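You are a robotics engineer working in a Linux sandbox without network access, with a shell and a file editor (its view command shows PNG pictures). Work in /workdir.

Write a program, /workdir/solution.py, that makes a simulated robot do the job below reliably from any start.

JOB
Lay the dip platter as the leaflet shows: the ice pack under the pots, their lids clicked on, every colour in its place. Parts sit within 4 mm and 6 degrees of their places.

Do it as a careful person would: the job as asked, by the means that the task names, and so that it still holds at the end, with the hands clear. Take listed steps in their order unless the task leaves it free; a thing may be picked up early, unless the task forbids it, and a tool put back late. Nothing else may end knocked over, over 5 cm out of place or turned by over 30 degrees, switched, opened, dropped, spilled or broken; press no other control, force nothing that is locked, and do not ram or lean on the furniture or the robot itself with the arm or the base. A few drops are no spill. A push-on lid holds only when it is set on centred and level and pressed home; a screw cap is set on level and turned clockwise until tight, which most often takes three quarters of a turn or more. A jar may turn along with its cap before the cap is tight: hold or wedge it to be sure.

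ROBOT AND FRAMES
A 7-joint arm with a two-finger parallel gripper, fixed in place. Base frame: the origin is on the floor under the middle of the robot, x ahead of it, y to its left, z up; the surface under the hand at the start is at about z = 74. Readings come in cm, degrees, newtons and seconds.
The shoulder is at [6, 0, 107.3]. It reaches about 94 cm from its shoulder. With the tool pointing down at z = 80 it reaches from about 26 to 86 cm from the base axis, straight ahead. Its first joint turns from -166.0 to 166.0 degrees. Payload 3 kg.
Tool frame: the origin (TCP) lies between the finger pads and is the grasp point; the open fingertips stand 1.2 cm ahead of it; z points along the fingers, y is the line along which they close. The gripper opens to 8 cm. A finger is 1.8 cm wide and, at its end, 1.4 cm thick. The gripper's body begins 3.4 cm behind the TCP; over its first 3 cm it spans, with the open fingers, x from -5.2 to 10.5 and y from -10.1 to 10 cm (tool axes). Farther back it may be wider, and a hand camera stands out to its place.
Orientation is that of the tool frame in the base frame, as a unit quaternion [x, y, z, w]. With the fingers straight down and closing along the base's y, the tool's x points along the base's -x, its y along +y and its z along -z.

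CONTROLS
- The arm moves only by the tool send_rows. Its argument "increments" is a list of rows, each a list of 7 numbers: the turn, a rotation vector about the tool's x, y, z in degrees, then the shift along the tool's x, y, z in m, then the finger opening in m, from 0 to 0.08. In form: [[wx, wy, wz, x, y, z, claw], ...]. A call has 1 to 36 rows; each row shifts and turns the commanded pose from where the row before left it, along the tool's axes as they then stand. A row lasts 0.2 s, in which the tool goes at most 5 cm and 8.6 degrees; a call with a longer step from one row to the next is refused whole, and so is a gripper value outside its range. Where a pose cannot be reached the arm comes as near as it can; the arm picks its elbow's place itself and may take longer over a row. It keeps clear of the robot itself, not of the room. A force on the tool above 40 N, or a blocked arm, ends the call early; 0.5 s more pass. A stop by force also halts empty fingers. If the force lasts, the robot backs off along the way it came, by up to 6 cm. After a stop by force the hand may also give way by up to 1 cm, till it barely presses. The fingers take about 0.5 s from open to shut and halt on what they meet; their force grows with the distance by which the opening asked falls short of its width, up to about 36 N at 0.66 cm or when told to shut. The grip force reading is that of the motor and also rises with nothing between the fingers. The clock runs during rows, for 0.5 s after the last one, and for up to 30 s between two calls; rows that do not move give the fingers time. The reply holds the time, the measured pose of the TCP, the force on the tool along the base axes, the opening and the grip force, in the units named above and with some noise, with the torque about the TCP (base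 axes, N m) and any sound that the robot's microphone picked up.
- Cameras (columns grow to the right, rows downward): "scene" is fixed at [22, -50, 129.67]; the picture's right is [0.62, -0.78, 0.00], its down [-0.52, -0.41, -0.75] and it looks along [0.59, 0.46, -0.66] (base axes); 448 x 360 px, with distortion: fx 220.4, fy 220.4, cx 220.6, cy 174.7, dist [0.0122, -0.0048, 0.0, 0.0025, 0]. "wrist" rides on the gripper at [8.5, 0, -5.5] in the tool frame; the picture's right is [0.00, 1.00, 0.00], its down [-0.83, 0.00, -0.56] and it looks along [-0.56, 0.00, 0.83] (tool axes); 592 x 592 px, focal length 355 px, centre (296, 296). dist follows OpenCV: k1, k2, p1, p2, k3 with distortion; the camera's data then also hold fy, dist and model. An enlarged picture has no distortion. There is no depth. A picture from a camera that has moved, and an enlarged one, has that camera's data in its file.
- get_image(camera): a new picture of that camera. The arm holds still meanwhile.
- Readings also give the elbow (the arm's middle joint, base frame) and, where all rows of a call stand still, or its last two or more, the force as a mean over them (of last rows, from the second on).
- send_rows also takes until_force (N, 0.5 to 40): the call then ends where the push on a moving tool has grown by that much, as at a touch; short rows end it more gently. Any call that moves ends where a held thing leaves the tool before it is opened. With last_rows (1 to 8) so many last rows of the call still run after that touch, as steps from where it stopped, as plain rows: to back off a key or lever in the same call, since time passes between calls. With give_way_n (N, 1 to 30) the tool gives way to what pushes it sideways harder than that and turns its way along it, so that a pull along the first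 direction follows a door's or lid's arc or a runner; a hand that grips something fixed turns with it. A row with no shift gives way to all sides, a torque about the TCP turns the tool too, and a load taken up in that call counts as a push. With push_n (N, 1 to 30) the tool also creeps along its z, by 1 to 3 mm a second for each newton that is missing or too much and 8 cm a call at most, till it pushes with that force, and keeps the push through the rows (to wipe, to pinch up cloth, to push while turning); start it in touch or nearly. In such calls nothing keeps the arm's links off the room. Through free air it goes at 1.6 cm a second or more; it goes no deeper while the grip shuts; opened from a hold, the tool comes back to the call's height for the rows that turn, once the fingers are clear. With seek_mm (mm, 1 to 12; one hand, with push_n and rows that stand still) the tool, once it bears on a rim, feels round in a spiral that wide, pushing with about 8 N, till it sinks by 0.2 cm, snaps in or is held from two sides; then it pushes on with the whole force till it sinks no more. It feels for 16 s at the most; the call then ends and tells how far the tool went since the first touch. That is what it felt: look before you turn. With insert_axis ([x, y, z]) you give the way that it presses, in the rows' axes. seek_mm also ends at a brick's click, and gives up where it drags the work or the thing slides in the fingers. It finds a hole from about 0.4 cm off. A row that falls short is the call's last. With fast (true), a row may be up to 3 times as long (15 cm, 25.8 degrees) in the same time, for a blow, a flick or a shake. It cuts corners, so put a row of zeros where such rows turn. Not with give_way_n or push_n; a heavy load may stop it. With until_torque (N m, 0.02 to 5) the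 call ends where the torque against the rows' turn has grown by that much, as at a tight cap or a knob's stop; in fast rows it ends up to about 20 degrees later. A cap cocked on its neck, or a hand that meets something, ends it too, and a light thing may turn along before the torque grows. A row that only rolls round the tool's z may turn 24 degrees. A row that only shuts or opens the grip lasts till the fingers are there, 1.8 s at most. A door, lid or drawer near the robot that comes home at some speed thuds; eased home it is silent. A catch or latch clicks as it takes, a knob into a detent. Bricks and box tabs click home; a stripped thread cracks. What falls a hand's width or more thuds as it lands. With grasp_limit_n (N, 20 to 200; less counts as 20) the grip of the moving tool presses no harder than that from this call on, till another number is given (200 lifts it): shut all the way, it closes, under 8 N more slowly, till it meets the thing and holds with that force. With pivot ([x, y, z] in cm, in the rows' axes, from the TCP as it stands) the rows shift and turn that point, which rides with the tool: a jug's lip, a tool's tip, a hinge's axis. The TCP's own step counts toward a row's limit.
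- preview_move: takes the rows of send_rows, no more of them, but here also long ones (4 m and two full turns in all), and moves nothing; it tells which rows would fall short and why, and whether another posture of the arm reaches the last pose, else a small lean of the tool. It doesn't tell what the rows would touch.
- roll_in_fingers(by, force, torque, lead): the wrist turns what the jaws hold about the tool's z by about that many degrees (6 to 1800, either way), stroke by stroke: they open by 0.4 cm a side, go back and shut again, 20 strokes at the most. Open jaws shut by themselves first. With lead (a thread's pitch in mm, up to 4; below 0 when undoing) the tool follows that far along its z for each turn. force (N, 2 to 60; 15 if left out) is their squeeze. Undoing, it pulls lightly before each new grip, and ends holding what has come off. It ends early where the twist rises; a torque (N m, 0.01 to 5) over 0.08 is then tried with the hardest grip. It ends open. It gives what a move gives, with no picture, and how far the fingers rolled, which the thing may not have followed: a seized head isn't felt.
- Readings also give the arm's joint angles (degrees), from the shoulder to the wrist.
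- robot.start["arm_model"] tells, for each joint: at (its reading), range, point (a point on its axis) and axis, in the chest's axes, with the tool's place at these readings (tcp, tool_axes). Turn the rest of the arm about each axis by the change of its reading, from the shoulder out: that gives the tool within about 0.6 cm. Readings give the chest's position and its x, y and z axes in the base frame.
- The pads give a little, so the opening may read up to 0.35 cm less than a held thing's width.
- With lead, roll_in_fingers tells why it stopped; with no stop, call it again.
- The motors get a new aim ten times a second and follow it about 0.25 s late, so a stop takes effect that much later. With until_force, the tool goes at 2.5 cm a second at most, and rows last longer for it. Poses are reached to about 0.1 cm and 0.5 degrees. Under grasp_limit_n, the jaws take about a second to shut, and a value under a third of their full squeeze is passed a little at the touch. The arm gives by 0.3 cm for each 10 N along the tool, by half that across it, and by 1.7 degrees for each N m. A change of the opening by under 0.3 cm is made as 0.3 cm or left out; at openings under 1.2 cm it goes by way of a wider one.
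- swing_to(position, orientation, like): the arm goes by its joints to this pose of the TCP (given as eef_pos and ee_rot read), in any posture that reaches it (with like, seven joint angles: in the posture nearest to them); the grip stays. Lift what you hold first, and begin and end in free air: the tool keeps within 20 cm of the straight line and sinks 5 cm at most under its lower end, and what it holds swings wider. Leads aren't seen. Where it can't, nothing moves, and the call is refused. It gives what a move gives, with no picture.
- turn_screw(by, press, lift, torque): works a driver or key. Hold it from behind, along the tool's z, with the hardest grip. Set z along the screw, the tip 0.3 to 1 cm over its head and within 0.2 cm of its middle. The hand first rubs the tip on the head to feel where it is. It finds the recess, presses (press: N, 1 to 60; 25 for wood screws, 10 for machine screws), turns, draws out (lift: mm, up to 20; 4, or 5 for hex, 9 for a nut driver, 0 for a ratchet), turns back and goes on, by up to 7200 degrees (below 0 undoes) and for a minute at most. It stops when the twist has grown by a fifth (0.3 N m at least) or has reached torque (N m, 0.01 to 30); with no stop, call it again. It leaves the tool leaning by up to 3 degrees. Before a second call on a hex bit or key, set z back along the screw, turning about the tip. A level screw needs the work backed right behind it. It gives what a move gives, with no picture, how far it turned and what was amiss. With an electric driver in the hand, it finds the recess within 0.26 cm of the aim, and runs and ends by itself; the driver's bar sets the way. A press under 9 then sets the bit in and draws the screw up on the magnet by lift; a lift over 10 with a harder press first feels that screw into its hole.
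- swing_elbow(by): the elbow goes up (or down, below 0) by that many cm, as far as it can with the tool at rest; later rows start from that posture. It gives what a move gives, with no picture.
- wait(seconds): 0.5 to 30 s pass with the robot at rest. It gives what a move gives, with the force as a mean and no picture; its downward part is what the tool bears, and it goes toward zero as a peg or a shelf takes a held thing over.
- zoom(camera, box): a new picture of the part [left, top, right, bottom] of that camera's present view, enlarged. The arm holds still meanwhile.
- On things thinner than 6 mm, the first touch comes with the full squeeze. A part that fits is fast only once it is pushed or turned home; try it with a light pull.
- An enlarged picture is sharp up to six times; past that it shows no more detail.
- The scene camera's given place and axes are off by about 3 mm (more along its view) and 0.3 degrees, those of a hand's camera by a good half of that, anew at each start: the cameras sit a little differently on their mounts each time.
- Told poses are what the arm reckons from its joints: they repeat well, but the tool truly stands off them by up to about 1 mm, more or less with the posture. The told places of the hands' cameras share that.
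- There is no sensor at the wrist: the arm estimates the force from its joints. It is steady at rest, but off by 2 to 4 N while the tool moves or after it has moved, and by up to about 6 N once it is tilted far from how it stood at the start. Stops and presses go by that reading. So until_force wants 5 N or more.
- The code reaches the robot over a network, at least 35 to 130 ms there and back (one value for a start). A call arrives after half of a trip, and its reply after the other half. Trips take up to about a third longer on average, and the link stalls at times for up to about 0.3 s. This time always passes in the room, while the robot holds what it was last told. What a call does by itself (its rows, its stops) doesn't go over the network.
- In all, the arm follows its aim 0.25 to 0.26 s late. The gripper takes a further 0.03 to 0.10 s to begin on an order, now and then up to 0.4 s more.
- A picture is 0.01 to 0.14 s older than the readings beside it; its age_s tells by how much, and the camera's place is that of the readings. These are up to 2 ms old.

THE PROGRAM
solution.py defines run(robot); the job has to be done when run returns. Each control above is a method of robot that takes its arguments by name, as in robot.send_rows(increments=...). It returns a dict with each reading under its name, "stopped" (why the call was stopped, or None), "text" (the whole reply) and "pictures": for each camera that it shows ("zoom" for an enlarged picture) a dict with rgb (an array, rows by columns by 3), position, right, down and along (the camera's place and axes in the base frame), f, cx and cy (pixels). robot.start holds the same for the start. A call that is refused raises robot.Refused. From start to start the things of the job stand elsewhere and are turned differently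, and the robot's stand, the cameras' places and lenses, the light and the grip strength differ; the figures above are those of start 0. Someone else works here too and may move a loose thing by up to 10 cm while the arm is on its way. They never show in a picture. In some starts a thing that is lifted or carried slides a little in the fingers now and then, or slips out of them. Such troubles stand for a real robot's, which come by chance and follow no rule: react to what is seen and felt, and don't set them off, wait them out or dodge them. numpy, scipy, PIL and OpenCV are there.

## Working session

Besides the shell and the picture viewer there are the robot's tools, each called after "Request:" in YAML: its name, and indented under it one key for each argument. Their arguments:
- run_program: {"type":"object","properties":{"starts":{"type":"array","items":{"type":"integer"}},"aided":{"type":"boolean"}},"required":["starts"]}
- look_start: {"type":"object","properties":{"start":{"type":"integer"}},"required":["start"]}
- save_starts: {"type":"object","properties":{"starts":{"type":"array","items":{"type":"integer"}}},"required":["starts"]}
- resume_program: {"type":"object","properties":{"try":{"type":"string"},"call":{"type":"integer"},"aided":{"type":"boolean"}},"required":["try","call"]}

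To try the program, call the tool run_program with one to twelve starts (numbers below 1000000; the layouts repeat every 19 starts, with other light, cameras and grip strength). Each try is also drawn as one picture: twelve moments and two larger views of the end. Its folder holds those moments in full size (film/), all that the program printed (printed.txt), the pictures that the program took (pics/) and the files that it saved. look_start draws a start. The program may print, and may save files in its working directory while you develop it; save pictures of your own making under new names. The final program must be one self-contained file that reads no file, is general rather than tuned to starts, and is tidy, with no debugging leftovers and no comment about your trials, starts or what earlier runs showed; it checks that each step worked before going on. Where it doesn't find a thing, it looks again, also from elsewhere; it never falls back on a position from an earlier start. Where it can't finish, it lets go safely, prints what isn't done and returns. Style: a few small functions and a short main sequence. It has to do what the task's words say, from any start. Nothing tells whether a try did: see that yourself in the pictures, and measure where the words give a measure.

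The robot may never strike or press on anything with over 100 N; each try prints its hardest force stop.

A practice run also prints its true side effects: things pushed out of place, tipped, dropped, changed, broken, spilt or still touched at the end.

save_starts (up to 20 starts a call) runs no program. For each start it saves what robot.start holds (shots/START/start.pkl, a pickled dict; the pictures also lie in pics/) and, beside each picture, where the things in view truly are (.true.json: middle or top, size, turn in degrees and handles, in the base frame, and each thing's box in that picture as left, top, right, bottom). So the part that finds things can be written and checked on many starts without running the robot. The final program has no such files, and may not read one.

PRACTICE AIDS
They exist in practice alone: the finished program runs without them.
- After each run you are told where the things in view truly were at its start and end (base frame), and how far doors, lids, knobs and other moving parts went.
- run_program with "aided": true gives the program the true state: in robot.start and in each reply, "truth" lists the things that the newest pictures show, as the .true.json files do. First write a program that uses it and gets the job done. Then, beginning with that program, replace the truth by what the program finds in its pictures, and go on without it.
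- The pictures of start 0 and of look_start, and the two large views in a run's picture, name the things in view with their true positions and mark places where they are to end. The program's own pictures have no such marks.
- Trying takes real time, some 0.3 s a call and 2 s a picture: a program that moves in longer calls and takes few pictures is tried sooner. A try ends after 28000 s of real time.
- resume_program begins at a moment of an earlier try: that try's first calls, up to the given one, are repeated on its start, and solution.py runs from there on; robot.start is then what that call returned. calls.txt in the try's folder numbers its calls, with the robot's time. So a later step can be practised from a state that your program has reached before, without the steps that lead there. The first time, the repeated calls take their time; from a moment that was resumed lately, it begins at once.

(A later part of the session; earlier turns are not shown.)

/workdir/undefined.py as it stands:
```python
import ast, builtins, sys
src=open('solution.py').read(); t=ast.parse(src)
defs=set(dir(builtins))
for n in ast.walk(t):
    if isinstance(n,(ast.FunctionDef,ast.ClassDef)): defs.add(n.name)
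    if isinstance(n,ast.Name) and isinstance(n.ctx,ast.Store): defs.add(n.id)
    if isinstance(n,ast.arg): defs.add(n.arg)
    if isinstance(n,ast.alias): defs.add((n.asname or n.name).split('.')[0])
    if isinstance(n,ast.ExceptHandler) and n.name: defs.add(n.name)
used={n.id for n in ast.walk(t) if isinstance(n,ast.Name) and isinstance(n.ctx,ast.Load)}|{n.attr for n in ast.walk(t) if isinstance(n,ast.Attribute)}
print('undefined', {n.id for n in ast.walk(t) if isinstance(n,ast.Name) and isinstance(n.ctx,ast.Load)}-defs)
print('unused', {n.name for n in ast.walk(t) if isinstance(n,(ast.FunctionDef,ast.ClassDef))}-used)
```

```bash
cd /workdir && ls && cat build.sh && wc -l src/*.py && grep -h MOUTH runs/048_*/log.txt | head -30
```

```text
a.txt
b.txt
build.sh
c_finger.py
c_holder.py
c_plat.py
c_right.py
calib1.py
collect.py
dev.py
dev7.py
drops.py
e1.py
ed.py
ends.py
ex1.py
ex2.py
ex3.py
ex4.py
ex5.py
exlib.py
final_v1.py
hooks.py
lg.sh
lib0.py
logs.py
mk_resume.py
mont.py
off.py
pics
plain.py
q.py
q2.py
runs
sheet.py
shots
solution.py
sp.sh
spoon_items.pkl
src
src_v1
src_v10
src_v11
src_v2
src_v3
src_v4
src_v5
src_v6
src_v7
src_v8
src_v9
start0
sub.py
t505.pkl
t505b
t_acc.py
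t_all.py
t_base.py
t_bd.py
t_bun.py
t_catch.py
t_cf.py
t_chain.py
t_close.py
t_col.py
t_div.py
t_div7.py
t_ds.py
t_edge.py
t_ext.py
t_far.py
t_fing.py
t_first.py
t_fs.py
t_fs2.py
t_fs3.py
t_h.py
t_hand.py
t_leaf.py
t_light.py
t_lost.py
t_lost7.py
t_m2.py
t_m3.py
t_m4.py
t_m5.py
t_mc.py
t_mem.py
t_mem2.py
t_mouth.py
t_parts.py
t_ph.py
t_ph2.py
t_plan.py
t_pose.py
t_ratio.py
t_reach.py
t_ring.py
t_seat.py
t_sl.py
t_slips.py
t_sp.py
t_spm.py
t_std.py
t_stuck.py
t_surv.py
t_tr.py
t_up.py
t_v.py
t_wb.py
t_wb2.py
t_wb3.py
t_wb4.py
t_x.py
t_y.py
t_yaw.py
undefined.py
view
wb.pkl
#!/bin/sh
cd /workdir; cat src/[0-9]*.py > solution.py
[ "$1" = dev ] && cat hooks.py >> solution.py
[ -n "$2" ] && { echo "_DROP = dict($2)" >> solution.py; cat drops.py >> solution.py; }
python undefined.py; wc -l solution.py
   12 src/00_head.py
  156 src/10_geometry.py
  142 src/20_models.py
  101 src/25_things.py
  254 src/30_vision.py
  188 src/40_world.py
  153 src/50_arm.py
   96 src/60_survey.py
  161 src/70_plan.py
  456 src/80_job.py
 1719 total
 30 c145 t293 MOUTH kept ERR [-0.02 -0.1  -0.02] yaw 26.7 tilt 0/0
 76 c352 t800 MOUTH kept ERR [ 0.04  0.01 -0.04] yaw -70.5 tilt 33/33
 96 c454 t1019 MOUTH kept ERR [-0.03 -0.06  0.05] yaw 29.1 tilt 90/90
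 41 c202 t410 MOUTH kept ERR [-0.03 -0.04 -0.05] yaw -57.4 tilt 0/0
 57 c284 t592 MOUTH kept ERR [-0.    0.02 -0.06] yaw 44.4 tilt 0/0
 73 c363 t771 MOUTH FLIPPED ERR [-0.    0.02 -0.03] yaw 6.6 tilt 0/0
125 c678 t1487 MOUTH kept ERR [-0.07  0.03  0.01] yaw -13.7 tilt 19/19
 31 c154 t301 MOUTH kept ERR [ 0.05  0.08 -0.09] yaw -75.0 tilt 90/90
 46 c229 t480 MOUTH kept ERR [ 0.03 -0.   -0.08] yaw -4.3 tilt 0/0
 40 c197 t362 MOUTH kept ERR [0.11 0.09 0.13] yaw 21.1 tilt 0/0
 52 c253 t491 MOUTH kept ERR [0.04 0.05 0.12] yaw 18.9 tilt 0/0
 74 c357 t726 MOUTH kept ERR [ 0.19 -0.07  1.63] yaw 4.3 tilt 170/53
 85 c410 t859 MOUTH kept ERR [-0.08  0.01  0.13] yaw 0.8 tilt 66/61
106 c520 t1074 MOUTH kept ERR [0.07 0.07 0.14] yaw 0.2 tilt 90/90
```

```bash
cd /workdir && cat lg.sh && cat runs/048_start127/printed.txt | head -60
```

```text
#!/bin/sh
# lg.sh RUN FROM TO [name] : log lines between two pictures, without the confirms of other things
awk -v a=$2 -v b=$3 -v n="$4" '$1+0>=a && $1+0<=b && !($4=="confirm" && (n=="" || index($0,n)==0)) && $4!="survey" && $4!="exact" {print}' runs/$1*/log.txt | cut -c1-${W:-165} | uniq
ice pack: no grasp was free, so it was drawn aside
ice pack: no grasp was free, so it was drawn aside
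ice pack: no grasp was free, so it was drawn aside
ice pack: no grasp was free, so it was drawn aside
ice pack: no grasp was free, so it was drawn aside
ice pack: no grasp was free, so it was drawn aside
ice pack: no grasp was free, so it was drawn aside
ice pack: no grasp was free, so it was drawn aside
ice pack: no grasp was free, so it was drawn aside
pot holder: dropped on purpose
green pot: dropped on purpose
Not finished: stop here. Not laid: lid, lid, lid, spoon, spoon, divider, divider, divider, divider, carrot bundle, cucumber bundle, pepper bundle, radish bundle, corn bundle.
pics 130 calls 707 real 2075
```

```bash
cd /workdir && ./lg.sh 048_start127 0 60 ice | head -90
```

```text
  9 c35 t56 search platter True [0.72, 0.62, 0.81, 0.81, 0.62, 0.81, 0.81, 0.8] [-0.   -0.01  0.02] ERR [ 0.01  0.15 -0.03] yaw 0.1 tilt 0/0
  9 c35 t56 search leaflet True [0.72, 0.72, 0.73] [14.62 -2.68  0.32] 
  9 c35 t56 search ice pack True [0.81, 0.8, 0.82, 0.81, 0.8, 0.84, 0.8] [-1.32 30.47  0.81] ERR [ 0.04  0.12 -0.05] yaw 0.0 tilt 0/0
  9 c35 t56 search pot holder True [0.82, 0.82, 0.82, 0.82, 0.82, 0.81, 0.35] [ 7.43 30.45  1.96] ERR [-0.02  0.12  0.1 ] yaw 0.0 tilt 0/0
  9 c35 t56 search green pot True [0.69, 0.64, 0.69] [  7.8  -28.07   0.8 ] ERR [ 0.07  0.1  -0.05] yaw 5.2 tilt 0/0
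  9 c35 t56 search blue pot True [0.65, 0.67, 0.69] [  7.83 -20.54   0.8 ] ERR [ 0.08  0.13 -0.05] yaw -65.4 tilt 0/0
  9 c35 t56 search red pot True [0.71, 0.72, 0.67, 0.7] [  7.78 -35.57   0.8 ] ERR [ 0.06  0.1  -0.05] yaw -27.0 tilt 0/0
  9 c35 t56 search lid True [0.86, 0.82, 0.85] [ -0.55 -28.06   0.8 ] ERR [ 0.01  0.09 -0.06] yaw -12.6 tilt 0/0
  9 c35 t56 search lid True [0.78, 0.85, 0.85, 0.84] [ -0.56 -35.52   0.8 ] (true far [ 67.6 -12.5  75.5])
  9 c35 t56 search lid True [0.78, 0.75, 0.78] [ -0.55 -20.54   0.8 ] ERR [ 0.    0.11 -0.06] yaw 65.2 tilt 0/0
  9 c35 t56 search spoon True [0.73, 0.71, 0.74, 0.74, 0.73] [  0.48 -42.05   0.8 ] ERR [ 0.07  0.11 -0.05] yaw 0.2 tilt 0/0
  9 c35 t56 search spoon True [0.0, 0.72, 0.72, 0.72, 0.72] [  7.95 -42.07   0.8 ] ERR [ 0.04  0.1  -0.05] yaw 0.1 tilt 0/0
  9 c35 t56 search divider True [0.83, 0.84, 0.76, 0.72, 0.88, 0.82, 0.83] [-11.56  36.97   0.8 ] (true far [56.5 39.5 76.2])
  9 c35 t56 search divider True [0.84, 0.0, 0.76, 0.72, 0.83, 0.81, 0.8] [-11.56  23.99   0.8 ] ERR [ 0.01  0.12 -0.05] yaw 0.0 tilt 0/0
  9 c35 t56 search divider True [0.0, 0.0, 0.75, 0.72, 0.74, 0.75, 0.74] [-7.55 23.98  0.8 ] (true far [56.5 39.5 76.2])
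  9 c35 t56 search divider True [0.0, 0.0, 0.0, 0.72, 0.73, 0.7, 0.74] [-7.53 36.95  0.8 ] (true far [56.5 39.5 76.2])
  9 c35 t56 search carrot bundle True [0.7, 0.7, 0.65] [-27.71 -31.12  -0.  ] ERR [ 0.06  0.08 -0.03] yaw 0.1 tilt 0/0
  9 c35 t56 search cucumber bundle True [0.6, 0.51, 0.65, 0.65] [ -9.42 -41.58   0.8 ] ERR [ 0.06  0.05 -0.03] yaw 0.6 tilt 0/0
  9 c35 t56 search pepper bundle True [0.7, 0.7, 0.69] [-24.99 -41.95  -0.  ] ERR [ 0.1   0.05 -0.03] yaw -0.3 tilt 0/0
  9 c35 t56 search radish bundle True [0.72, 0.72, 0.74] [ -9.4  -19.53   0.8 ] ERR [ 0.04  0.1  -0.03] yaw 0.1 tilt 0/0
  9 c35 t56 search corn bundle True [0.78, 0.78, 0.78] [-10.28 -33.86   0.8 ] ERR [ 0.09  0.07 -0.03] yaw -2.1 tilt 0/0
 10 c39 t92 plan ice pack  pick [90. -0. -0.] put [90.  0. -0.] open 6.0
 12 c47 t107 confirm ice pack True [0.85, 0.87, 0.71] [-1.37 30.44  0.94] ERR [-0.01  0.08  0.09] yaw 0.1 tilt 1/0 
 12 c47 t107 plan ice pack  pick [90.  0.  1.] put [90.  0. -0.] open 6.0
 12 c51 t114   lower (np.float64(3.0), 0.4) left 0.03 F [1.2 0.5 1.1]
 14 c59 t123   inhand [0.02, 0.76, 0.51, 0.5, 0.75, 0.77]  w 5.58 ERR [-0.04 -2.98  0.09] yaw 0.8 tilt 1/1
 14 c59 t123   base True q 0.77 vis 0.13 [-0.   -0.01  0.02] ERR [ 0.01  0.15 -0.03] yaw 0.1 tilt 0/0
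 14 c63 t131     send_rows stopped in row 7: the force on the tool changed by None F [0.9, 0.4, -0.3] w 5.58 [ 4.94 -0.01  6.39]
 14 c63 t131   lower (1.5,) left 0.20 F [ 0.9  0.4 -0.3]
 14 c63 t131   go_in 0.20000000000000284 dz 3.88
 15 c67 t135 confirm ice pack True [0.39, 0.3, 0.29, 0.3] [ 4.87 -0.15  0.82] (true far [73.  19.  77.8]) off 0.19 1.2
 15 c67 t135   base True q 0.69 vis 0.64 [-0.01  0.05  0.02] ERR [-0.    0.21 -0.03] yaw 0.1 tilt 0/0
 15 c67 t135 CHECK ice pack off 0.23 1.2
 15 c67 t135 lies_flat
 15 c73 t148     send_rows stopped in row 6: the force on the tool changed by None F [1.3, 0.5, 0.8] w 0.95 [5.   0.03 5.78]
 15 c73 t148   lower (3.3, 0.2) left 2.64 F [1.3 0.5 0.8]
 15 c78 t155   rub [ 0.08 -0.46 -0.  ] [ 5.09 -0.43  5.72] [1.7 0.8 2.3]
 16 c81 t158 confirm ice pack False [0.24] [4.99 0.05 0.82] ERR [-0.01 -2.89 -2.13] yaw 0.1 tilt 0/11 off 0.00 0.0
 16 c81 t158 confirm ice pack True [0.5, 0.34, 0.23, 0.23] [ 6.06 -0.45  0.8 ] (true far [73.1 18.6 77.8]) off 1.18 2.6
 16 c81 t158   base True q 0.74 vis 0.50 [-0.01 -0.03  0.05] ERR [-0.    0.13 -0.  ] yaw -0.1 tilt 0/0
 16 c81 t158 CHECK ice pack off 1.15 2.5
 16 c81 t158 lies_flat
 16 c87 t168     send_rows stopped in row 6: the force on the tool changed by None F [0.2, 0.1, 2.8] w 0.95 [ 5.02 -0.04  5.78]
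 16 c87 t168   lower (3.3, 0.2) left 2.61 F [0.2 0.1 2.8]
 16 c90 t172     send_rows stopped in row 4: the force on the tool changed by None F [1.5, -0.7, 3.7] w 0.94 [3.78 0.28 5.79]
 16 c91 t174     send_rows stopped in row 4: the force on the tool changed by None F [0.0, 0.2, 2.0] w 0.95 [4.32 0.65 5.86]
 16 c92 t175   rub [-0.75 -0.32 -0.  ] [ 4.25 -0.36  5.66] [1.  0.4 2.2]
 17 c95 t179 confirm ice pack False [0.26] [ 4.99 -0.04  0.85] (true far [72.9 19.1 77.8]) off 0.00 0.0
 17 c95 t179 confirm ice pack True [0.4, 0.33, 0.15, 0.13] [ 3.98 -0.9   3.17] (true far [72.9 19.1 77.8]) off 2.74 12.8
 17 c95 t179   base True q 0.75 vis 0.46 [-0.04 -0.05  0.05] ERR [-0.03  0.1  -0.01] yaw -0.1 tilt 0/0
 17 c95 t179 CHECK ice pack off 2.72 12.8
 17 c95 t179 plan ice pack NONE
 17 c95 t179 STROKE ice pack [1.28 1.27 0.  ]
 17 c101 t205   lower (2.3, 0.2) left -0.02 F [ 1.5 -0.9  1.7]
 17 c103 t212 recover
 23 c130 t252 search ice pack True [0.68, 0.69, 0.68, 0.65, 0.69, 0.67, 0.56, 0.68] [6.25 4.72 3.11] ERR [-0.01  0.1   0.06] yaw -0.6 tilt 12/12
 25 c138 t281 confirm ice pack True [0.83, 0.83] [6.25 4.72 3.05] ERR [-0.02  0.1  -0.01] yaw -0.8 tilt 12/12 
 25 c138 t281 plan ice pack NONE
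 25 c138 t281 STROKE ice pack [-1.27 -1.27 -0.  ]
 25 c143 t308     send_rows stopped in row 10: the force on the tool changed b None F [0.6, -1.4, 2.4] w 0.99 [6.27 4.56 6.57]
 25 c143 t308   lower (2.3, 0.2) left 0.95 F [ 0.6 -1.4  2.4]
 25 c145 t316 recover
 31 c172 t355 search ice pack True [0.39, 0.74, 0.73, 0.74, 0.73, 0.72, 0.73, 0.75] [5.22 3.82 3.  ] ERR [-0.03  0.11  0.06] yaw 0.0 tilt 12/11
 33 c180 t382 confirm ice pack True [0.55, 0.74, 0.25] [5.26 3.84 2.9 ] ERR [ 0.05  0.15 -0.04] yaw -0.6 tilt 10/11 
 33 c180 t382 plan ice pack NONE
 33 c180 t382 STROKE ice pack [ 0.7 -0.  -0. ]
 33 c186 t409     send_rows stopped in row 10: the force on the tool changed b None F [0.6, -0.2, 1.3] w 1.0 [5.22 3.64 6.47]
 33 c186 t409   lower (2.3, 0.2) left 1.11 F [ 0.6 -0.2  1.3]
 33 c188 t416 recover
 39 c215 t456 search ice pack True [0.7, 0.72, 0.71, 0.71, 0.71, 0.72, 0.71, 0.71] [5.9  3.98 3.02] ERR [0.04 0.16 0.07] yaw 0.0 tilt 12/11
 41 c223 t482 confirm ice pack True [0.83, 0.84] [5.91 3.93 2.98] ERR [0.05 0.12 0.03] yaw -0.2 tilt 12/11 
 41 c223 t482 plan ice pack NONE
 41 c223 t482 STROKE ice pack [-1.8 -0.   0. ]
 41 c229 t510     send_rows stopped in row 11: the force on the tool changed b None F [1.7, -0.7, -0.2] w 1.04 [5.89 3.75 6.46]
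 41 c229 t510   lower (2.3, 0.2) left 0.93 F [ 1.7 -0.7 -0.2]
 41 c231 t517 recover
 47 c258 t556 search ice pack True [0.41, 0.73, 0.73, 0.73, 0.73, 0.71, 0.73, 0.74] [4.61 3.98 3.  ] ERR [ 0.05  0.06 -0.05] yaw 0.2 tilt 12/11
 49 c266 t582 confirm ice pack True [0.69, 0.69] [4.76 4.1  2.75] ERR [ 0.25  0.22 -0.29] yaw -1.2 tilt 9/11 
 49 c266 t582 plan ice pack NONE
 49 c266 t582 STROKE ice pack [ 0.  -0.7 -0. ]
 49 c271 t613     send_rows stopped in row 8: the force on the tool changed by None F [0.9, -0.2, 1.3] w 1.0 [4.83 3.96 6.51]
 49 c271 t613   lower (2.3, 0.2) left 1.28 F [ 0.9 -0.2  1.3]
 49 c273 t620 recover
 55 c300 t659 search ice pack True [0.39, 0.74, 0.75, 0.73, 0.73, 0.73, 0.75, 0.77] [4.63 3.71 2.99] ERR [-0.03  0.1   0.02] yaw -0.0 tilt 11/11
 57 c308 t688 confirm ice pack True [0.7, 0.68] [4.82 3.83 2.73] ERR [ 0.21  0.26 -0.23] yaw -1.6 tilt 9/11 
 57 c308 t688 plan ice pack NONE
 57 c308 t688 STROKE ice pack [-0.5   0.49  0.  ]
 57 c314 t721     send_rows stopped in row 8: the force on the tool changed by None F [0.4, -0.3, 0.8] w 0.92 [4.87 3.63 6.47]
 57 c314 t721   lower (2.3, 0.2) left 1.26 F [ 0.4 -0.3  0.8]
 57 c316 t728 recover
```

```bash
cd /workdir && cat src/70_plan.py src/80_job.py
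```

```text
# ---------------------------------------------------------------- choosing a grasp

PLAYS = {2: -1, 1: 0, 0.5: 3, 0.25: 12}              # how much wider than the part the fingers open, and its drawback
TIGHTNESS = np.array([np.inf, 12, 6, 2.5, 0.8, 0])   # the drawback of clearing none, one or more of the margins
TIPS = flat(z=-1.2)                                  # the tool as seen from the fingertips
DETOUR = 14                                          # that of putting a part down for a new grasp


@dataclass
class Load:
    """A part and how it is held, or is to be held."""
    part: Thing
    pose: np.ndarray          # in the tool's frame
    width: float
    opening: float
    twin: np.ndarray          # how it is turned at its goal
    spot: np.ndarray = None   # where it is put down, if not in its place
    aside: bool = False       # whether it is only moved out of the way
    cost: float = 0.0
    view: View = None         # how it looked in the fingers at that pose

    @property
    def grasp(self):
        return self.part.pose @ inv(self.pose)

    @property
    def target(self):
        return (self.part.goal if self.spot is None else self.spot) @ self.twin @ inv(self.pose)

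    def lowest(self, relief):
        """The target, raised as far as the fingers need to open there."""
        return shifted(self.target, max(0, relief.rise(self.target[None], hand_points(self.width + 0.6))[0, 1] + 0.05) * EZ)


@lru_cache(None)
def grasps_of(part):
    """The tool's poses, in the part's frame, that hold it without hitting it; their widths, drawbacks and offsets."""
    found = []
    for (core, line, width, drawback, offset), angle, side in product(part.kind.grips, np.arange(0, 360, 7.5), (-1, 1)):
        fingers = turn(angle * line) @ unit(np.cross(line, EX if abs(line[0]) < 0.5 else EY))
        grasp = pose(core - 0.6 * fingers, np.column_stack([np.cross(side * line, fingers), side * line, fingers]))
        points = carry(grasp, hand_points(width + 0.6)[::2])
        if not part.shape.hides(points, points, 0.12).any():
            found.append((grasp, width, drawback - part.kind.grips[0].drawback, offset))
    return [np.array(column) for column in zip(*found)]


def costs_at(tools, relief, openings, slack=0.0):
    """For each pose of the tool, how awkward and how tight it is there; it may stay higher by slack."""
    poses, (openings, slack) = tools.reshape(-1, 4, 4), (np.broadcast_to(each, tools.shape[:-2]).ravel() for each in (openings, slack))
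    costs = np.where(openings <= 8, strain(poses), np.inf)
    for opening in np.unique(openings):
        chosen = np.flatnonzero(np.isfinite(costs) & (openings == opening))
        for some in np.array_split(chosen, len(chosen) // 200 + 1):
            excess = relief.rise(poses[some], hand_points(opening)) + 0.08 - slack[some, None]
            costs[some] += TIGHTNESS[(excess < 0).sum(1)] + 8 * np.clip(excess[:, 1] + 1, 0, slack[some])
    return costs.reshape(tools.shape[:-2])


def spots_for(table, part):
    """Where the part may be put down for a while: the spot, its turns there, how far it may drop, the drawback."""
    station, others, detour = table.boards.pose, table.others(part), DETOUR * (1 + 2 * part.detours)
    seats = [station @ seat for seat in part.kind.seats]
    free = [seat for seat in seats if all(gap(seat, other.pose)[0] > 2 for other in table.others())]
    turns = np.array(ALL_TURNS)
    spots = [(seat, turns[::3] if part.kind.peg else np.array(part.kind.twins), 0, detour) for seat in free]
    bare = np.array([station @ pose(place) for place in grid((-31, -36, 0), (-20, 36, 0), (5, 25, 1))])
    room = np.vstack([radius * circle(24) for radius in np.linspace(0, 5 + np.ptp(part.shape.surface, axis=0).max() / 2, 7)])
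    crowded, distance = Relief(station, others).rise(bare, room)[:, -1], norm(bare[:, :2, 3], axis=1)
    spot = bare[np.argmin(norm(bare[:, :2, 3] - part.pose[:2, 3], axis=1) + 100 * crowded + 10 * np.maximum(50 - distance, 0))]
    as_it_is = shifted(part.pose, -top_of(part, part.pose) * (1, 1, 0) - carry(part.pose, part.shape.surface)[:, 2].min() * EZ)
    askew = 9 * (1 - turns[:, 0, 0]) / len(part.kind.twins)
    for stand, cost in [*((stand, cost + askew) for stand, cost in part.kind.stands), (as_it_is, 40 + 35 * part.detours)]:
        spots.append((spot, turns @ stand, is_thin(part, stand), detour + (detour + 11) * bool(seats) + cost))
    return spots


def top_of(part, at):
    """The point on top of the part's middle, or of its ends by turns, if it lay at this pose."""
    points, ends = carry(at, part.shape.surface), part.kind.ends
    middle = (carry(at, ends[part.strokes % len(ends)]) if ends else points.mean(0))[:2]
    return np.append(middle, points[norm(points[:, :2] - middle, axis=1) < 1.5, 2].max())


def is_thin(part, at):
    """Whether it lies so flat that the fingertips meet the ground before they are well round it."""
    return np.ptp(carry(at, part.shape.surface)[:, 2]) < 1.35


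def plan_for(table, part, tool, aside=False, ignore=None, inertia=0.3):
    """The best grasp that takes the part to its place, or to a free spot if that is much easier; or None.
    inertia is the drawback of turning the tool."""
    grasps, widths, drawbacks, offsets = grasps_of(part)
    twins, relief = np.array(part.kind.twins), table.relief(part, ignore)
    tools = part.pose @ twins[:, None] @ grasps
    plays = list(PLAYS)[not part.misses:]
    spare = abs(tools[..., 2, :3]) @ (0.9, 0, 0.6) + 0.05 - offsets       # how much higher the pads still catch it
    for slack in is_thin(part, part.pose) * spare, spare:
        picks = np.array([costs_at(tools, relief, widths + play, slack) + PLAYS[play] for play in plays])
        if np.isfinite(picks).any():
            break
    picks += sum(8 * np.exp(-norm(tools - miss, axis=(2, 3)) ** 2) for miss in part.misses)
    picks = (picks + inertia * norm(tools[..., :3, :3] - tool[:3, :3], axis=(2, 3)) + drawbacks).reshape(-1, len(grasps))
    usable = np.flatnonzero(np.isfinite(picks.min(0)))
    best, lowest = None, np.inf
    for spot, turns, drop, cost in [(None, twins, part.kind.drop, 0)] * (not aside) + spots_for(table, part):
        if picks.min() + np.min(cost) < lowest:
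            puts = costs_at((part.goal if spot is None else spot) @ turns[:, None] @ grasps[usable], relief, widths[usable] + 0.6, drop)
            puts += np.reshape(cost, (-1, 1))
            totals = picks.min(0)[usable] + puts.min(0)
            k, grasp = totals.argmin(), usable[totals.argmin()]
            play, twin = divmod(picks[:, grasp].argmin(), len(twins))
            if totals[k] < lowest:
                lowest, opening = totals[k], widths[grasp] + plays[play]
                at = shifted(tools[twin, grasp], np.clip(relief.rise(tools[twin, [grasp]], hand_points(opening))[0, 0], 0, slack[twin, grasp]) * EZ)
                best = Load(part, inv(at) @ part.pose, widths[grasp], opening, turns[puts[:, k].argmin()] @ inv(twins[twin]), spot, aside, lowest)
    return best


def next_load(table, waiting, tool):
    """The plan for an easy one of these parts; if none can be grasped, for a loose one that is in the way; or None."""
    loads = []
    for load in filter(None, (plan_for(table, part, tool) for part in waiting)):
        loads.append(load)
        if load.cost < 10:
            break
    if loads:
        return min(loads, key=lambda load: load.cost)
    for part, other in product(waiting, table.loose):
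        if other is not part and not other.laid and gap(part.pose, other.pose)[0] < 16 and plan_for(table, part, tool, ignore=other):
            if load := plan_for(table, other, tool, aside=True):
                return load
    return None


def tips_on(part, relief, tool, stroke):
    """The best pose for the nearly shut fingertips on top of the part and all along the stroke, and its drawback."""
    top, shifts = top_of(part, part.pose), [0 * EZ, *0.6 * circle(6 * np.any(stroke))]
    choices = list(product(shifts, range(0, 360, 15), (0, -15, 15)))
    tools = np.array([flat(*top + shift, yaw_of(part.pose) + yaw) @ tool_at(0, 0, 0, 0, 0, lean) @ TIPS for shift, yaw, lean in choices])
    costs = costs_at(np.array([tools, pose(stroke * np.ones(3)) @ tools]), relief, 1.0, 0.4).mean(0)
    costs += 0.3 * norm(tools - tool, axis=(1, 2)) + [abs(lean) + 15 * norm(shift) for shift, _, lean in choices]
    return tools[costs.argmin()], costs.min()


def freeing_stroke(table, part, tool):
    """The way to slide a part to where it can be grasped, or else nearest to its place."""
    start, relief, options = part.pose, table.relief(part), []
    for stroke in np.vstack([far * circle(8, yaw_of(table.platter.pose)) for far in (0.7, 1.8, 3.5, 6.5)]):
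        path = np.array([shifted(start, share * stroke) for share in np.linspace(0, 1, 12)])
        rises = relief.rise(path, part.shape.surface[::3])[:, 0]
        if rises.max() < max(rises[0], 0) + 0.3 and np.isfinite(tips_on(part, relief, tool, stroke)[1]):
            part.pose = table.at_rest(part, path[-1])[0]
            load = plan_for(table, part, tool)
            options.append((load.cost + norm(stroke) if load else 1000 + gap(part.pose, part.goal)[0], stroke))
            part.pose = start
    if not options:
        raise Setback("the fingers cannot get at it")
    return min(options, key=lambda option: option[0] + RANDOM.uniform(0, 3 * part.strokes))[1]


# ---------------------------------------------------------------- taking a part

HOVER = 7.0                                       # how far over its work the hand stops to look
SEATING = np.array([0.1, 0.04, 0.1, 1, 1, 1])     # how far off the plan a part may sit in the fingers,
SWAY = np.array([0.15, 0.08, 0.15, 1, 1.5, 1])    # and off a guess once it has swung there


def hover_over(arm, table, load):
    """Goes over the part until it shows where it is expected; gives the plan for it as it lies."""
    for inertia in 1, 4, 16:
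        over = shifted(load.grasp, HOVER * EZ)
        arm.opening = max(load.opening, 4.0)
        doubtful = load.part.misses or load.part in table.parts["ice"]
        second = [look_at(arm, table, load.part, 26, 50 * bool(load.part.misses))] if doubtful else []
        arm.travel(within_reach(over), table.relief())
        if not table.confirm(load.part, [*second, arm.look()], 0.5):
            raise Setback("it is not where it was")
        if not (load := plan_for(table, load.part, arm.pose, load.aside, inertia=inertia)):
            raise Setback("no grasp is free")
        if (gap(over, shifted(load.grasp, HOVER * EZ)) < (2.0, 20)).all():
            return load
    arm.travel(within_reach(shifted(load.grasp, HOVER * EZ)), table.relief())
    return load


def pick_up(arm, table, load):
    part, arm.opening = load.part, load.opening
    part.misses.append(load.grasp)
    arm.move_exactly(shifted(load.grasp, 3.0 * EZ))
    deeper = 0.2 * is_thin(part, part.pose)
    if arm.lower(3.0 + deeper, 0.4) > 0.4 + deeper:
        raise Setback("the fingers met something")
    arm.grip(0.0, grasp_limit_n=part.kind.squeeze)
    if not 0.75 * load.width - 0.1 < arm.width < load.width + 0.35:
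        arm.grip(load.opening)
        part.doubts.append(part.pose)
        raise Setback("the fingers did not close on it")
    load.pose = shifted(load.pose, (inv(arm.pose) @ load.grasp)[:3, 3] * (1, 0, 1))
    load.view = arm.look()
    arm.load, arm.heard, part.laid, part.pressed = load, "", False, False
    arm.lift(2.5)


def in_hand(load, view, near, spread):
    """The held part's pose in the tool's frame as the view shows it, and how surely."""
    tool = view.hand.pose
    at, share = fit(Thing(load.part.name, load.part.shape, tool @ near), [view], [], spread, tool)
    return inv(tool) @ at, share


def follow_slide(load, view):
    """Notes it if the part has slid in the fingers: each of the two pictures has to speak for its own pose."""
    def share(view, at):
        return in_hand(load, view, at, SEATING / 10)[1]

    old, down = in_hand(load, load.view, load.pose, SEATING)[0], unit(-view.hand.pose[2, :3] * (1, 0, 1))
    slid = [shifted(old, far * way) for way in ([down] if down[2] > 0.97 else [down, EZ]) for far in np.arange(0.15, load.part.kind.sag, 0.05)]
    new = max(slid, key=lambda at: share(view, at))
    if min(share(load.view, old) - share(load.view, new), share(view, new) - share(view, old)) > 0.08:
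        load.pose, load.view = new @ inv(old) @ load.pose, view
    seen, sure = in_hand(load, view, load.pose, SEATING)
    if sure > 0.78 and not load.part.kind.drop:
        load.pose = seen


def follow_swing(load, view):
    """Finds a peg in the fingers anew, slid and swung as it may be, unless it shows where it is expected."""
    def rank(seen):
        slide, swing = (load.pose @ inv(seen[0]))[:3, 3], gap(seen[0], load.pose)[1]
        return seen[1] - 0.01 * norm(slide) - 0.08 * norm(np.cross(slide, down)) - np.interp(swing, (0, 6, 36), (0, 0.06, 0.11))

    found, down = [in_hand(load, view, load.pose, SEATING)], unit(-view.hand.pose[2, :3] * (1, 0, 1))
    if found[0][1] < 0.72:
        for aside, far, angle in product((-0.4, 0, 0.4), np.arange(-0.6, load.part.kind.sag, 0.3), range(-32, 33, 4)):
            found.append(in_hand(load, view, pose(axes=turn(angle * EY)) @ shifted(load.pose, far * down + aside * np.cross(EY, down)), SWAY))
    load.pose, _ = max(found, key=rank)


# ---------------------------------------------------------------- putting it down

def find_base(table, part, view):
    """Sees where exactly the thing is that the part belongs in or on; False if it should show and does not."""
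    base, others = part.base, table.others(part.base)
    if edges_in_view(view, base, [view.hand, *others])[-1] < 0.15:
        return True
    spread = (0.2, 0.2, 0.01, 0.01, 0.01, 0.5) if part.kind.clicks else (0.45, 0.45, 0.08, 0.01, 0.01, 1.2)
    at, share = fit(base, [view], others, spread)
    if share > table.SURE:
        base.move_to(at)
    return share > table.SURE


def hook_on(arm, lid, tool):
    """Brings a lid down tilted, draws its low side against the pot and levels it, so that it cannot catch on the rim."""
    way = unit(np.cross(EZ, tool[:3, 1]))
    low = pose(lid.goal[:3, 3] + 2.4 * way)

    def tilted(angle, by=0):
        return shifted(nudged(low, np.r_[0, 0, 0, angle * np.cross(EZ, way)]) @ inv(low) @ tool, by)

    arm.move_exactly(tilted(10, 0.3 * way + 1.3 * EZ))
    arm.lower(1.1, 0.2)
    arm.follow([shifted(arm.aim, -slide * way) for slide in (0.2, 0.4, 0.55)], until_force=6)
    arm.follow([tilted(angle, (arm.aim - tilted(10))[:3, 3]) for angle in (8, 6, 4, 2, 0)], until_force=6)
    arm.follow([shifted(tool, (arm.aim - tool)[2, 3] * EZ)], until_force=6)


def sticks_in(view, mouth):
    """Whether the wooden handle shows in the mouth of a socket and not in front of it, where that is in sight."""
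    def wooden(points):
        pixels = view.project(mouth + points)
        return np.where(view.read(view.colours, pixels) & bits("wood"), 1, -1) @ view.read(view.free, pixels)
< truncated lines 276-287 >
...+ 1.1, 0.2)) > depth - 1.1:
        longer = np.clip(left - depth, -0.8, 0.8)
        over = shifted(over, (left - depth) * EZ + longer * sight[2] * sight * (1, 1, 0))
        for step in 0, 0.14, -0.14, 0.28, -0.28, 0.42, -0.42:
            arm.lift(over[2, 3] - arm.aim[2, 3])
            arm.move_exactly(shifted(over, step * unit(sight * (1, 1, 0))))
            if (left := arm.lower(depth + 1, 0.15)) < depth - 1.1:
                break
    return left < depth - 1.1 and (load.spot is None and left < 0.6 or sticks_in(arm.look(), foot + depth * EZ))


def go_in(arm, load, relief, aside):
    """Lowers the held part, gently from where it comes near anything; tells how far short it stopped."""
    part, tool = load.part, load.lowest(relief)
    if part.kind.clicks and load.spot is None:
        hook_on(arm, part, shifted(tool, aside))
        return arm.lower(max(arm.pose[2, 3] - tool[2, 3], 0) + 0.1, 0.2)
    if part.kind.peg and (depth := relief.rise((tool @ load.pose)[None], [0 * EZ])[0, 0]) > 1:
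        return 0 if poke_in(arm, load, shifted(tool, aside / 2), depth) else depth
    early = max(relief.rise((tool @ load.pose)[None], part.shape.surface[::3])[0, 3], 0.8) + 0.7
    arm.move_exactly(shifted(tool, aside + early * EZ))
    left = arm.lower(early + 0.1 * np.allclose(tool, load.target))
    return left - arm.feel_in() if left > part.kind.short and part.kind.feels and load.spot is None else left


def likely_miss(load, relief, left):
    """A guess at the way in which the held part is off, from how far short it was stopped."""
    at = load.lowest(relief) @ load.pose
    ways = circle(8, yaw_of(at))
    rises = relief.rise(np.array([shifted(at, 0.4 * way) for way in ways]), load.part.shape.surface)[:, 0]
    return ways[np.argmin(abs(rises - left) + RANDOM.uniform(0, 0.4, len(ways)))]


def put_down(arm, table, load):
    """Brings the part into its place or onto its spot, and lets go once it is in."""
    relief, aside = table.relief(load.part), np.zeros(3)
    if load.part.kind.from_front and load.spot is None:
        arm.travel(shifted(load.target, table.platter.pose[:3, :3] @ (-13, 0, 4)), relief)
    for _ in range(4):
        tool = load.lowest(relief)
        height = max(relief.rise((tool @ load.pose)[None], load.part.shape.surface[::3])[0, 2], 1) + 4.5
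        arm.travel(within_reach(shifted(tool, height * EZ)), relief)
        view = arm.look()
        (follow_swing if load.part.kind.peg else follow_slide)(load, view)
        load.part.pose = view.hand.pose @ load.pose
        if load.spot is None and not find_base(table, load.part, view):
            raise Setback("its place has moved")
        relief = table.relief(load.part)
        if (left := go_in(arm, load, relief, aside)) < load.part.kind.short:
            return let_go(arm, table, load)
        aside = -0.2 * likely_miss(load, relief, left)
        arm.lift(3)
    raise Setback("it does not go in")


def let_go(arm, table, load):
    arm.load, part = None, load.part
    arm.grip(min(load.width + 0.6, 8.0))
    if load.spot is None:
        part.move_to(part.goal)
    else:
        part.move_to(table.at_rest(part, load.target @ load.pose)[0])
        part.detours += 1
    arm.lift(HOVER)


def misplacement(part):
    """How far the part is from its place, in cm and in degrees."""
    middle = pose(part.shape.surface.mean(0))
    far, angle = gap(part.pose @ middle, part.goal @ middle)
    return far, np.degrees(norm(part.pose[:3, 2] - part.goal[:3, 2])) if part.kind.twins is ALL_TURNS else angle


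def in_place(part):
    """A loose part has to lie close to its place; the others are held there once they are in."""
    far, angle = misplacement(part)
    if part.kind.room:
        return far < part.kind.room + 0.025 * part.nudges and angle < 5
    return far < 0.48 * (1 + part.laid) and angle < 5 * (1 + part.laid)


def look_at(arm, table, part, distance, heading):
    return look_from(arm, table, carry(inv(table.boards.pose), top_of(part, part.pose)) * (1, 1, 0) + 2 * EZ, distance, -10, heading)


def check(arm, table, part):
    """Sees how the part lies that is under the hand; a divider's height and a peg's turn show better from the side."""
    views = [arm.look()]
    if part in table.parts["dividers"] or part.twisted:
        views.append(look_at(arm, table, part, 21, 50))
    if not (table.confirm(part, views, 0.25) or table.confirm(part, views, 0.6)):
        raise Setback("it is not where it was put")
    if misplacement(part)[0] < 3:
        find_base(table, part, views[0])


# ---------------------------------------------------------------- pressing it home

def hover_tips(arm, table, part, stroke=0):
    """Brings the nearly shut fingertips over the part; gives the point on it that they aim at."""
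    tool, _ = tips_on(part, table.relief(part), arm.pose, stroke)
    arm.opening = 1.0
    arm.travel(shifted(tool, HOVER * EZ), table.relief())
    return (tool @ inv(TIPS))[:3, 3]


def touch(arm, point, early=0.8):
    """Sets the fingertips on the point, going gently from so far over it; tells how far over it they touch."""
    arm.move_exactly(pose(point + (0.1 + early) * EZ, arm.aim[:3, :3]) @ TIPS)
    return arm.lower(early + 0.8, 0.2) - 0.8


def rub(arm, stops):
    """Draws the fingertips through these offsets while they press down lightly, as far as that goes easily."""
    pressing = shifted(arm.aim, -0.13 * EZ)
    arm.follow([pressing] * 2)
    for stop in stops:
        arm.follow([shifted(pressing, shift) for shift in np.linspace((arm.aim - pressing)[:3, 3], stop, 5)[1:]], until_force=8)


def press_on(arm, table, lid):
    """Presses the lid with the fingertips until it clicks."""
    top, idle, lid.pressed = hover_tips(arm, table, lid), arm.force[2], True
    touch(arm, top)
    for _ in range(10):
        if "snap" in arm.heard or arm.force[2] - idle > 29:
            break
        arm.follow([shifted(arm.aim, -0.25 * EZ)])
    arm.lift(HOVER)
    if "snap" not in arm.heard:
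        raise Setback("it did not click on")


def lies_flat(arm, table, pack):
    """Feels whether the ice pack lies on the floor of its bed; if not, rubs it to and fro so that it falls off its ledge."""
    hover_tips(arm, table, pack)
    flat_down = touch(arm, top_of(pack, pack.goal), 2.5) < 0.33
    if not flat_down:
        rub(arm, (pack.goal - pack.pose)[:3, 3] * (0.7, 0.7, 0) + 0.6 * np.array([EX, -EX, EY, -EY]) @ pack.goal[:3, :3].T)
        pack.pose = pack.goal
    arm.lift(HOVER)
    return flat_down


def inspect(arm, table, part):
    """Takes a close look at a part that is about in its place; tells whether it is."""
    hover_tips(arm, table, part)
    check(arm, table, part)
    return in_place(part)


def draw_home(arm, table, part):
    """Draws a part that lies loose in its compartment to the middle, with the fingertips on top of it."""
    if not inspect(arm, table, part):
        part.nudges += 1
        length = np.ptp(part.shape.surface, axis=0)
        arms = np.outer((0, -0.35, 0.35), length * (length == length.max()))
        strokes = carry(part.goal, arms + part.shape.surface.mean(0)) - carry(part.pose, arms + part.shape.surface.mean(0))
        k = np.argmax(norm(strokes, axis=1) - (0, 0.12, 0.12))
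        stroke = (strokes[k] + part.kind.rolls * part.pose[:3, 1] * (strokes[k] @ part.pose[:3, 1])) * (1, 1, 0)
        touch(arm, top_of(part, part.pose) + part.pose[:3, :3] @ arms[k] - stroke / 4)
        rub(arm, [stroke + 0.06 * unit(stroke)])
        arm.lift(HOVER)
        part.pose = nudged(part.pose, between(part.pose, part.goal) / 2)
        check(arm, table, part)


def dislodge(arm, table, part):
    """Draws a part that cannot be grasped where it lies some way along, with the fingertips on top of it."""
    stroke = freeing_stroke(table, part, arm.pose)
    touch(arm, hover_tips(arm, table, part, stroke), 1.5)
    arm.follow([shifted(arm.aim, share * stroke) for share in np.linspace(0, 1, 20)], push_n=8)
    arm.lift(HOVER)
    part.pose, part.strokes = shifted(part.pose, stroke), part.strokes + 1
    raise Setback("no grasp was free, so it was drawn aside")


# ---------------------------------------------------------------- the job

def put_aside(arm, table, load):
    """Puts what the hand holds on the handiest free spot."""
    options, relief = [], table.relief(load.part)
    for spot, turns, slack, cost in spots_for(table, load.part):
        costs = cost + costs_at(spot @ turns @ inv(load.pose), relief, load.width + 0.6, slack)
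        options.append((costs.min(), spot, turns[costs.argmin()]))
    _, load.spot, load.twin = min(options, key=lambda option: option[0])
    put_down(arm, table, load)


def find_mouth(arm, table, pot, views):
    """Sees which way round a pot is: its own colour shows at its base and not in its mouth."""
    middle, axis = pose(pot.shape.surface.mean(0)), pot.pose[:3, 2] @ table.boards.pose[:3, :3]
    heading = (np.degrees(np.arctan2(axis[1], axis[0])) + 70) % 180 - 70
    end_on = look_from(arm, table, (inv(table.boards.pose) @ pot.pose @ middle)[:3, 3], 24, 10, heading)
    (own, dip), votes = 1 << pot.shape.skin[[0, -1], 6].astype(int), 0
    for view, end in product([*views, end_on], (-1, 1)):
        points = carry(pot.pose @ middle, 0.5 * circle(6) + 2.1 * end * EZ)
        facing, pixels = unit(view.camera[:3, 3] - points) @ pot.pose[:3, 2] * end, view.project(points)
        shows = view.read(view.free, pixels) & ~view.hidden(points, table.others(pot))
        votes += np.where(view.read(view.colours, pixels) & (own | dip) == own, -end, end) @ (shows * np.maximum(facing - 0.35, 0))
    if votes < 0:
        pot.pose = pot.pose @ middle @ pose(axes=turn(180 * EX)) @ inv(middle)


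def find_again(arm, table, part):
    """Looks for the part all over the table, and then from near, from two sides; gives the views."""
    near = []
    for _ in range(3):
        views = survey(arm, table, [part], near)
        near = [look_at(arm, table, part, 22, heading) for heading in (-30, 40)]
        if table.confirm(part, near, 0.5, 0.5 if part.kind.peg else table.SURE):      # wooden edges are easily taken for a spoon
            if part in table.parts["pots"]:
                find_mouth(arm, table, part, views + near)
            return views
        part.doubts.append(part.pose)
    raise Setback("it is lost")


def find_gone(arm, table, things):
    if things:
        with suppress(Setback):
            survey(arm, table, things)


def recover(arm, table, part):
    """Frees the hand and sees where the part, its place and their neighbours are now."""
    for _ in range(3):
        with suppress(Setback):
            if arm.load:
                put_aside(arm, table, arm.load)
            arm.grip(min(arm.width + 0.4, 8.0))
            if arm.pose[2, 3] < table.boards.pose[2, 3] + 20 and not arm.tangled:
                arm.lift(HOVER)
            return find_gone(arm, table, table.refresh(find_again(arm, table, part), part))
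    raise Setback(f"the {part.name} {'could not be put down' if arm.load else 'is lost'}")


def carry_over(arm, table, load):
    load = hover_over(arm, table, load)
    pick_up(arm, table, load)
    put_down(arm, table, load)
    check(arm, table, load.part)


def bring_home(arm, table, part):
    """Does what is left to do for a part that lies in its place, or nearly."""
    if part.kind.clicks:
        press_on(arm, table, part)
    elif part in table.parts["ice"] and not lies_flat(arm, table, part):
        return check(arm, table, part)
    elif not in_place(part):
        draw_home(arm, table, part)
    part.laid = in_place(part)


def is_done(table, part):
    """The ice pack is out of sight and out of reach once the holder is on."""
    return part.laid and (in_place(part) or part in table.parts["ice"] and table.parts["holder"][0].laid)


def is_nearly_home(part):
    reach = max(0.6 * part.kind.drop, 0.75 if part.kind.room and part.nudges < 2 else 0)
    return misplacement(part)[0] < reach or in_place(part) and not part.pressed


def is_astray(table, part):
    """Whether it lies on the platter where it does not belong, in the way of the others."""
    return (abs(carry(inv(table.platter.pose), top_of(part, part.pose))[:2]) < (10, 14)).all() and not is_nearly_home(part)


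def lay_all(arm, table, parts):
    """Lays the parts of one step, and sets right what goes wrong on the way."""
    for _ in range(4 * len(parts) + 12):
        if not (waiting := [part for part in parts if not is_done(table, part)]):
            return
        waiting = [part for part in waiting if is_astray(table, part)] or waiting
        part = min(waiting, key=lambda part: misplacement(part)[0])
        try:
            if is_nearly_home(part):
                bring_home(arm, table, part)
            elif load := next_load(table, waiting, arm.pose):
                part = load.part
                carry_over(arm, table, load)
            else:
                dislodge(arm, table, part)
        except Setback as setback:
            print(f"{part.name}: {setback}")
            recover(arm, table, part)
    raise Setback(f"the {part.name} could not be laid")


def look_over(arm, table):
    """Looks at the platter from two sides, and closely at what seems out of place; tells whether all is in place."""
    arm.grip(8.0)
    middle = carry(inv(table.boards.pose), table.platter.pose[:3, 3] + 3 * EZ)
    find_gone(arm, table, table.refresh([look_from(arm, table, middle + (0, y, 0), 24, -20) for y in (6, -6)]))
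    with suppress(Setback):
        return all(is_done(table, part) or misplacement(part)[0] < 2 and inspect(arm, table, part) for part in table.loose)
    return False


def give_up(arm, table, reason):
    """Sets down what the hand holds, takes the hand clear and tells what is left to do."""
    with suppress(Setback, arm.robot.Refused):
        if arm.load:
            put_aside(arm, table, arm.load)
    with suppress(Setback, arm.robot.Refused):
        if arm.load:
            arm.lower(arm.pose[2, 3] - table.boards.pose[2, 3])
        arm.load = None
        arm.grip(min(arm.width + 1, 8.0))
        arm.lift(HOVER)
    left = [part.name for part in table.loose if not is_done(table, part)]
    print(f"Not finished: {reason}. Not laid: {', '.join(left)}.")


def run(robot):
    arm, table = Arm(robot), Table()
    try:
        views = find_boards(arm, table)
        table.first_views = survey(arm, table, table.things[1:], views[1:2])
        table.first_finds = [copy(part) for part in table.loose]
        read_leaflet(arm, table)
        for _ in range(3):
            for parts in table.parts.values():
                lay_all(arm, table, parts)
            if look_over(arm, table):
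                return print("The platter is laid.")
        raise Setback("parts keep leaving their places")
    except (Setback, robot.Refused) as reason:
        give_up(arm, table, reason)
```

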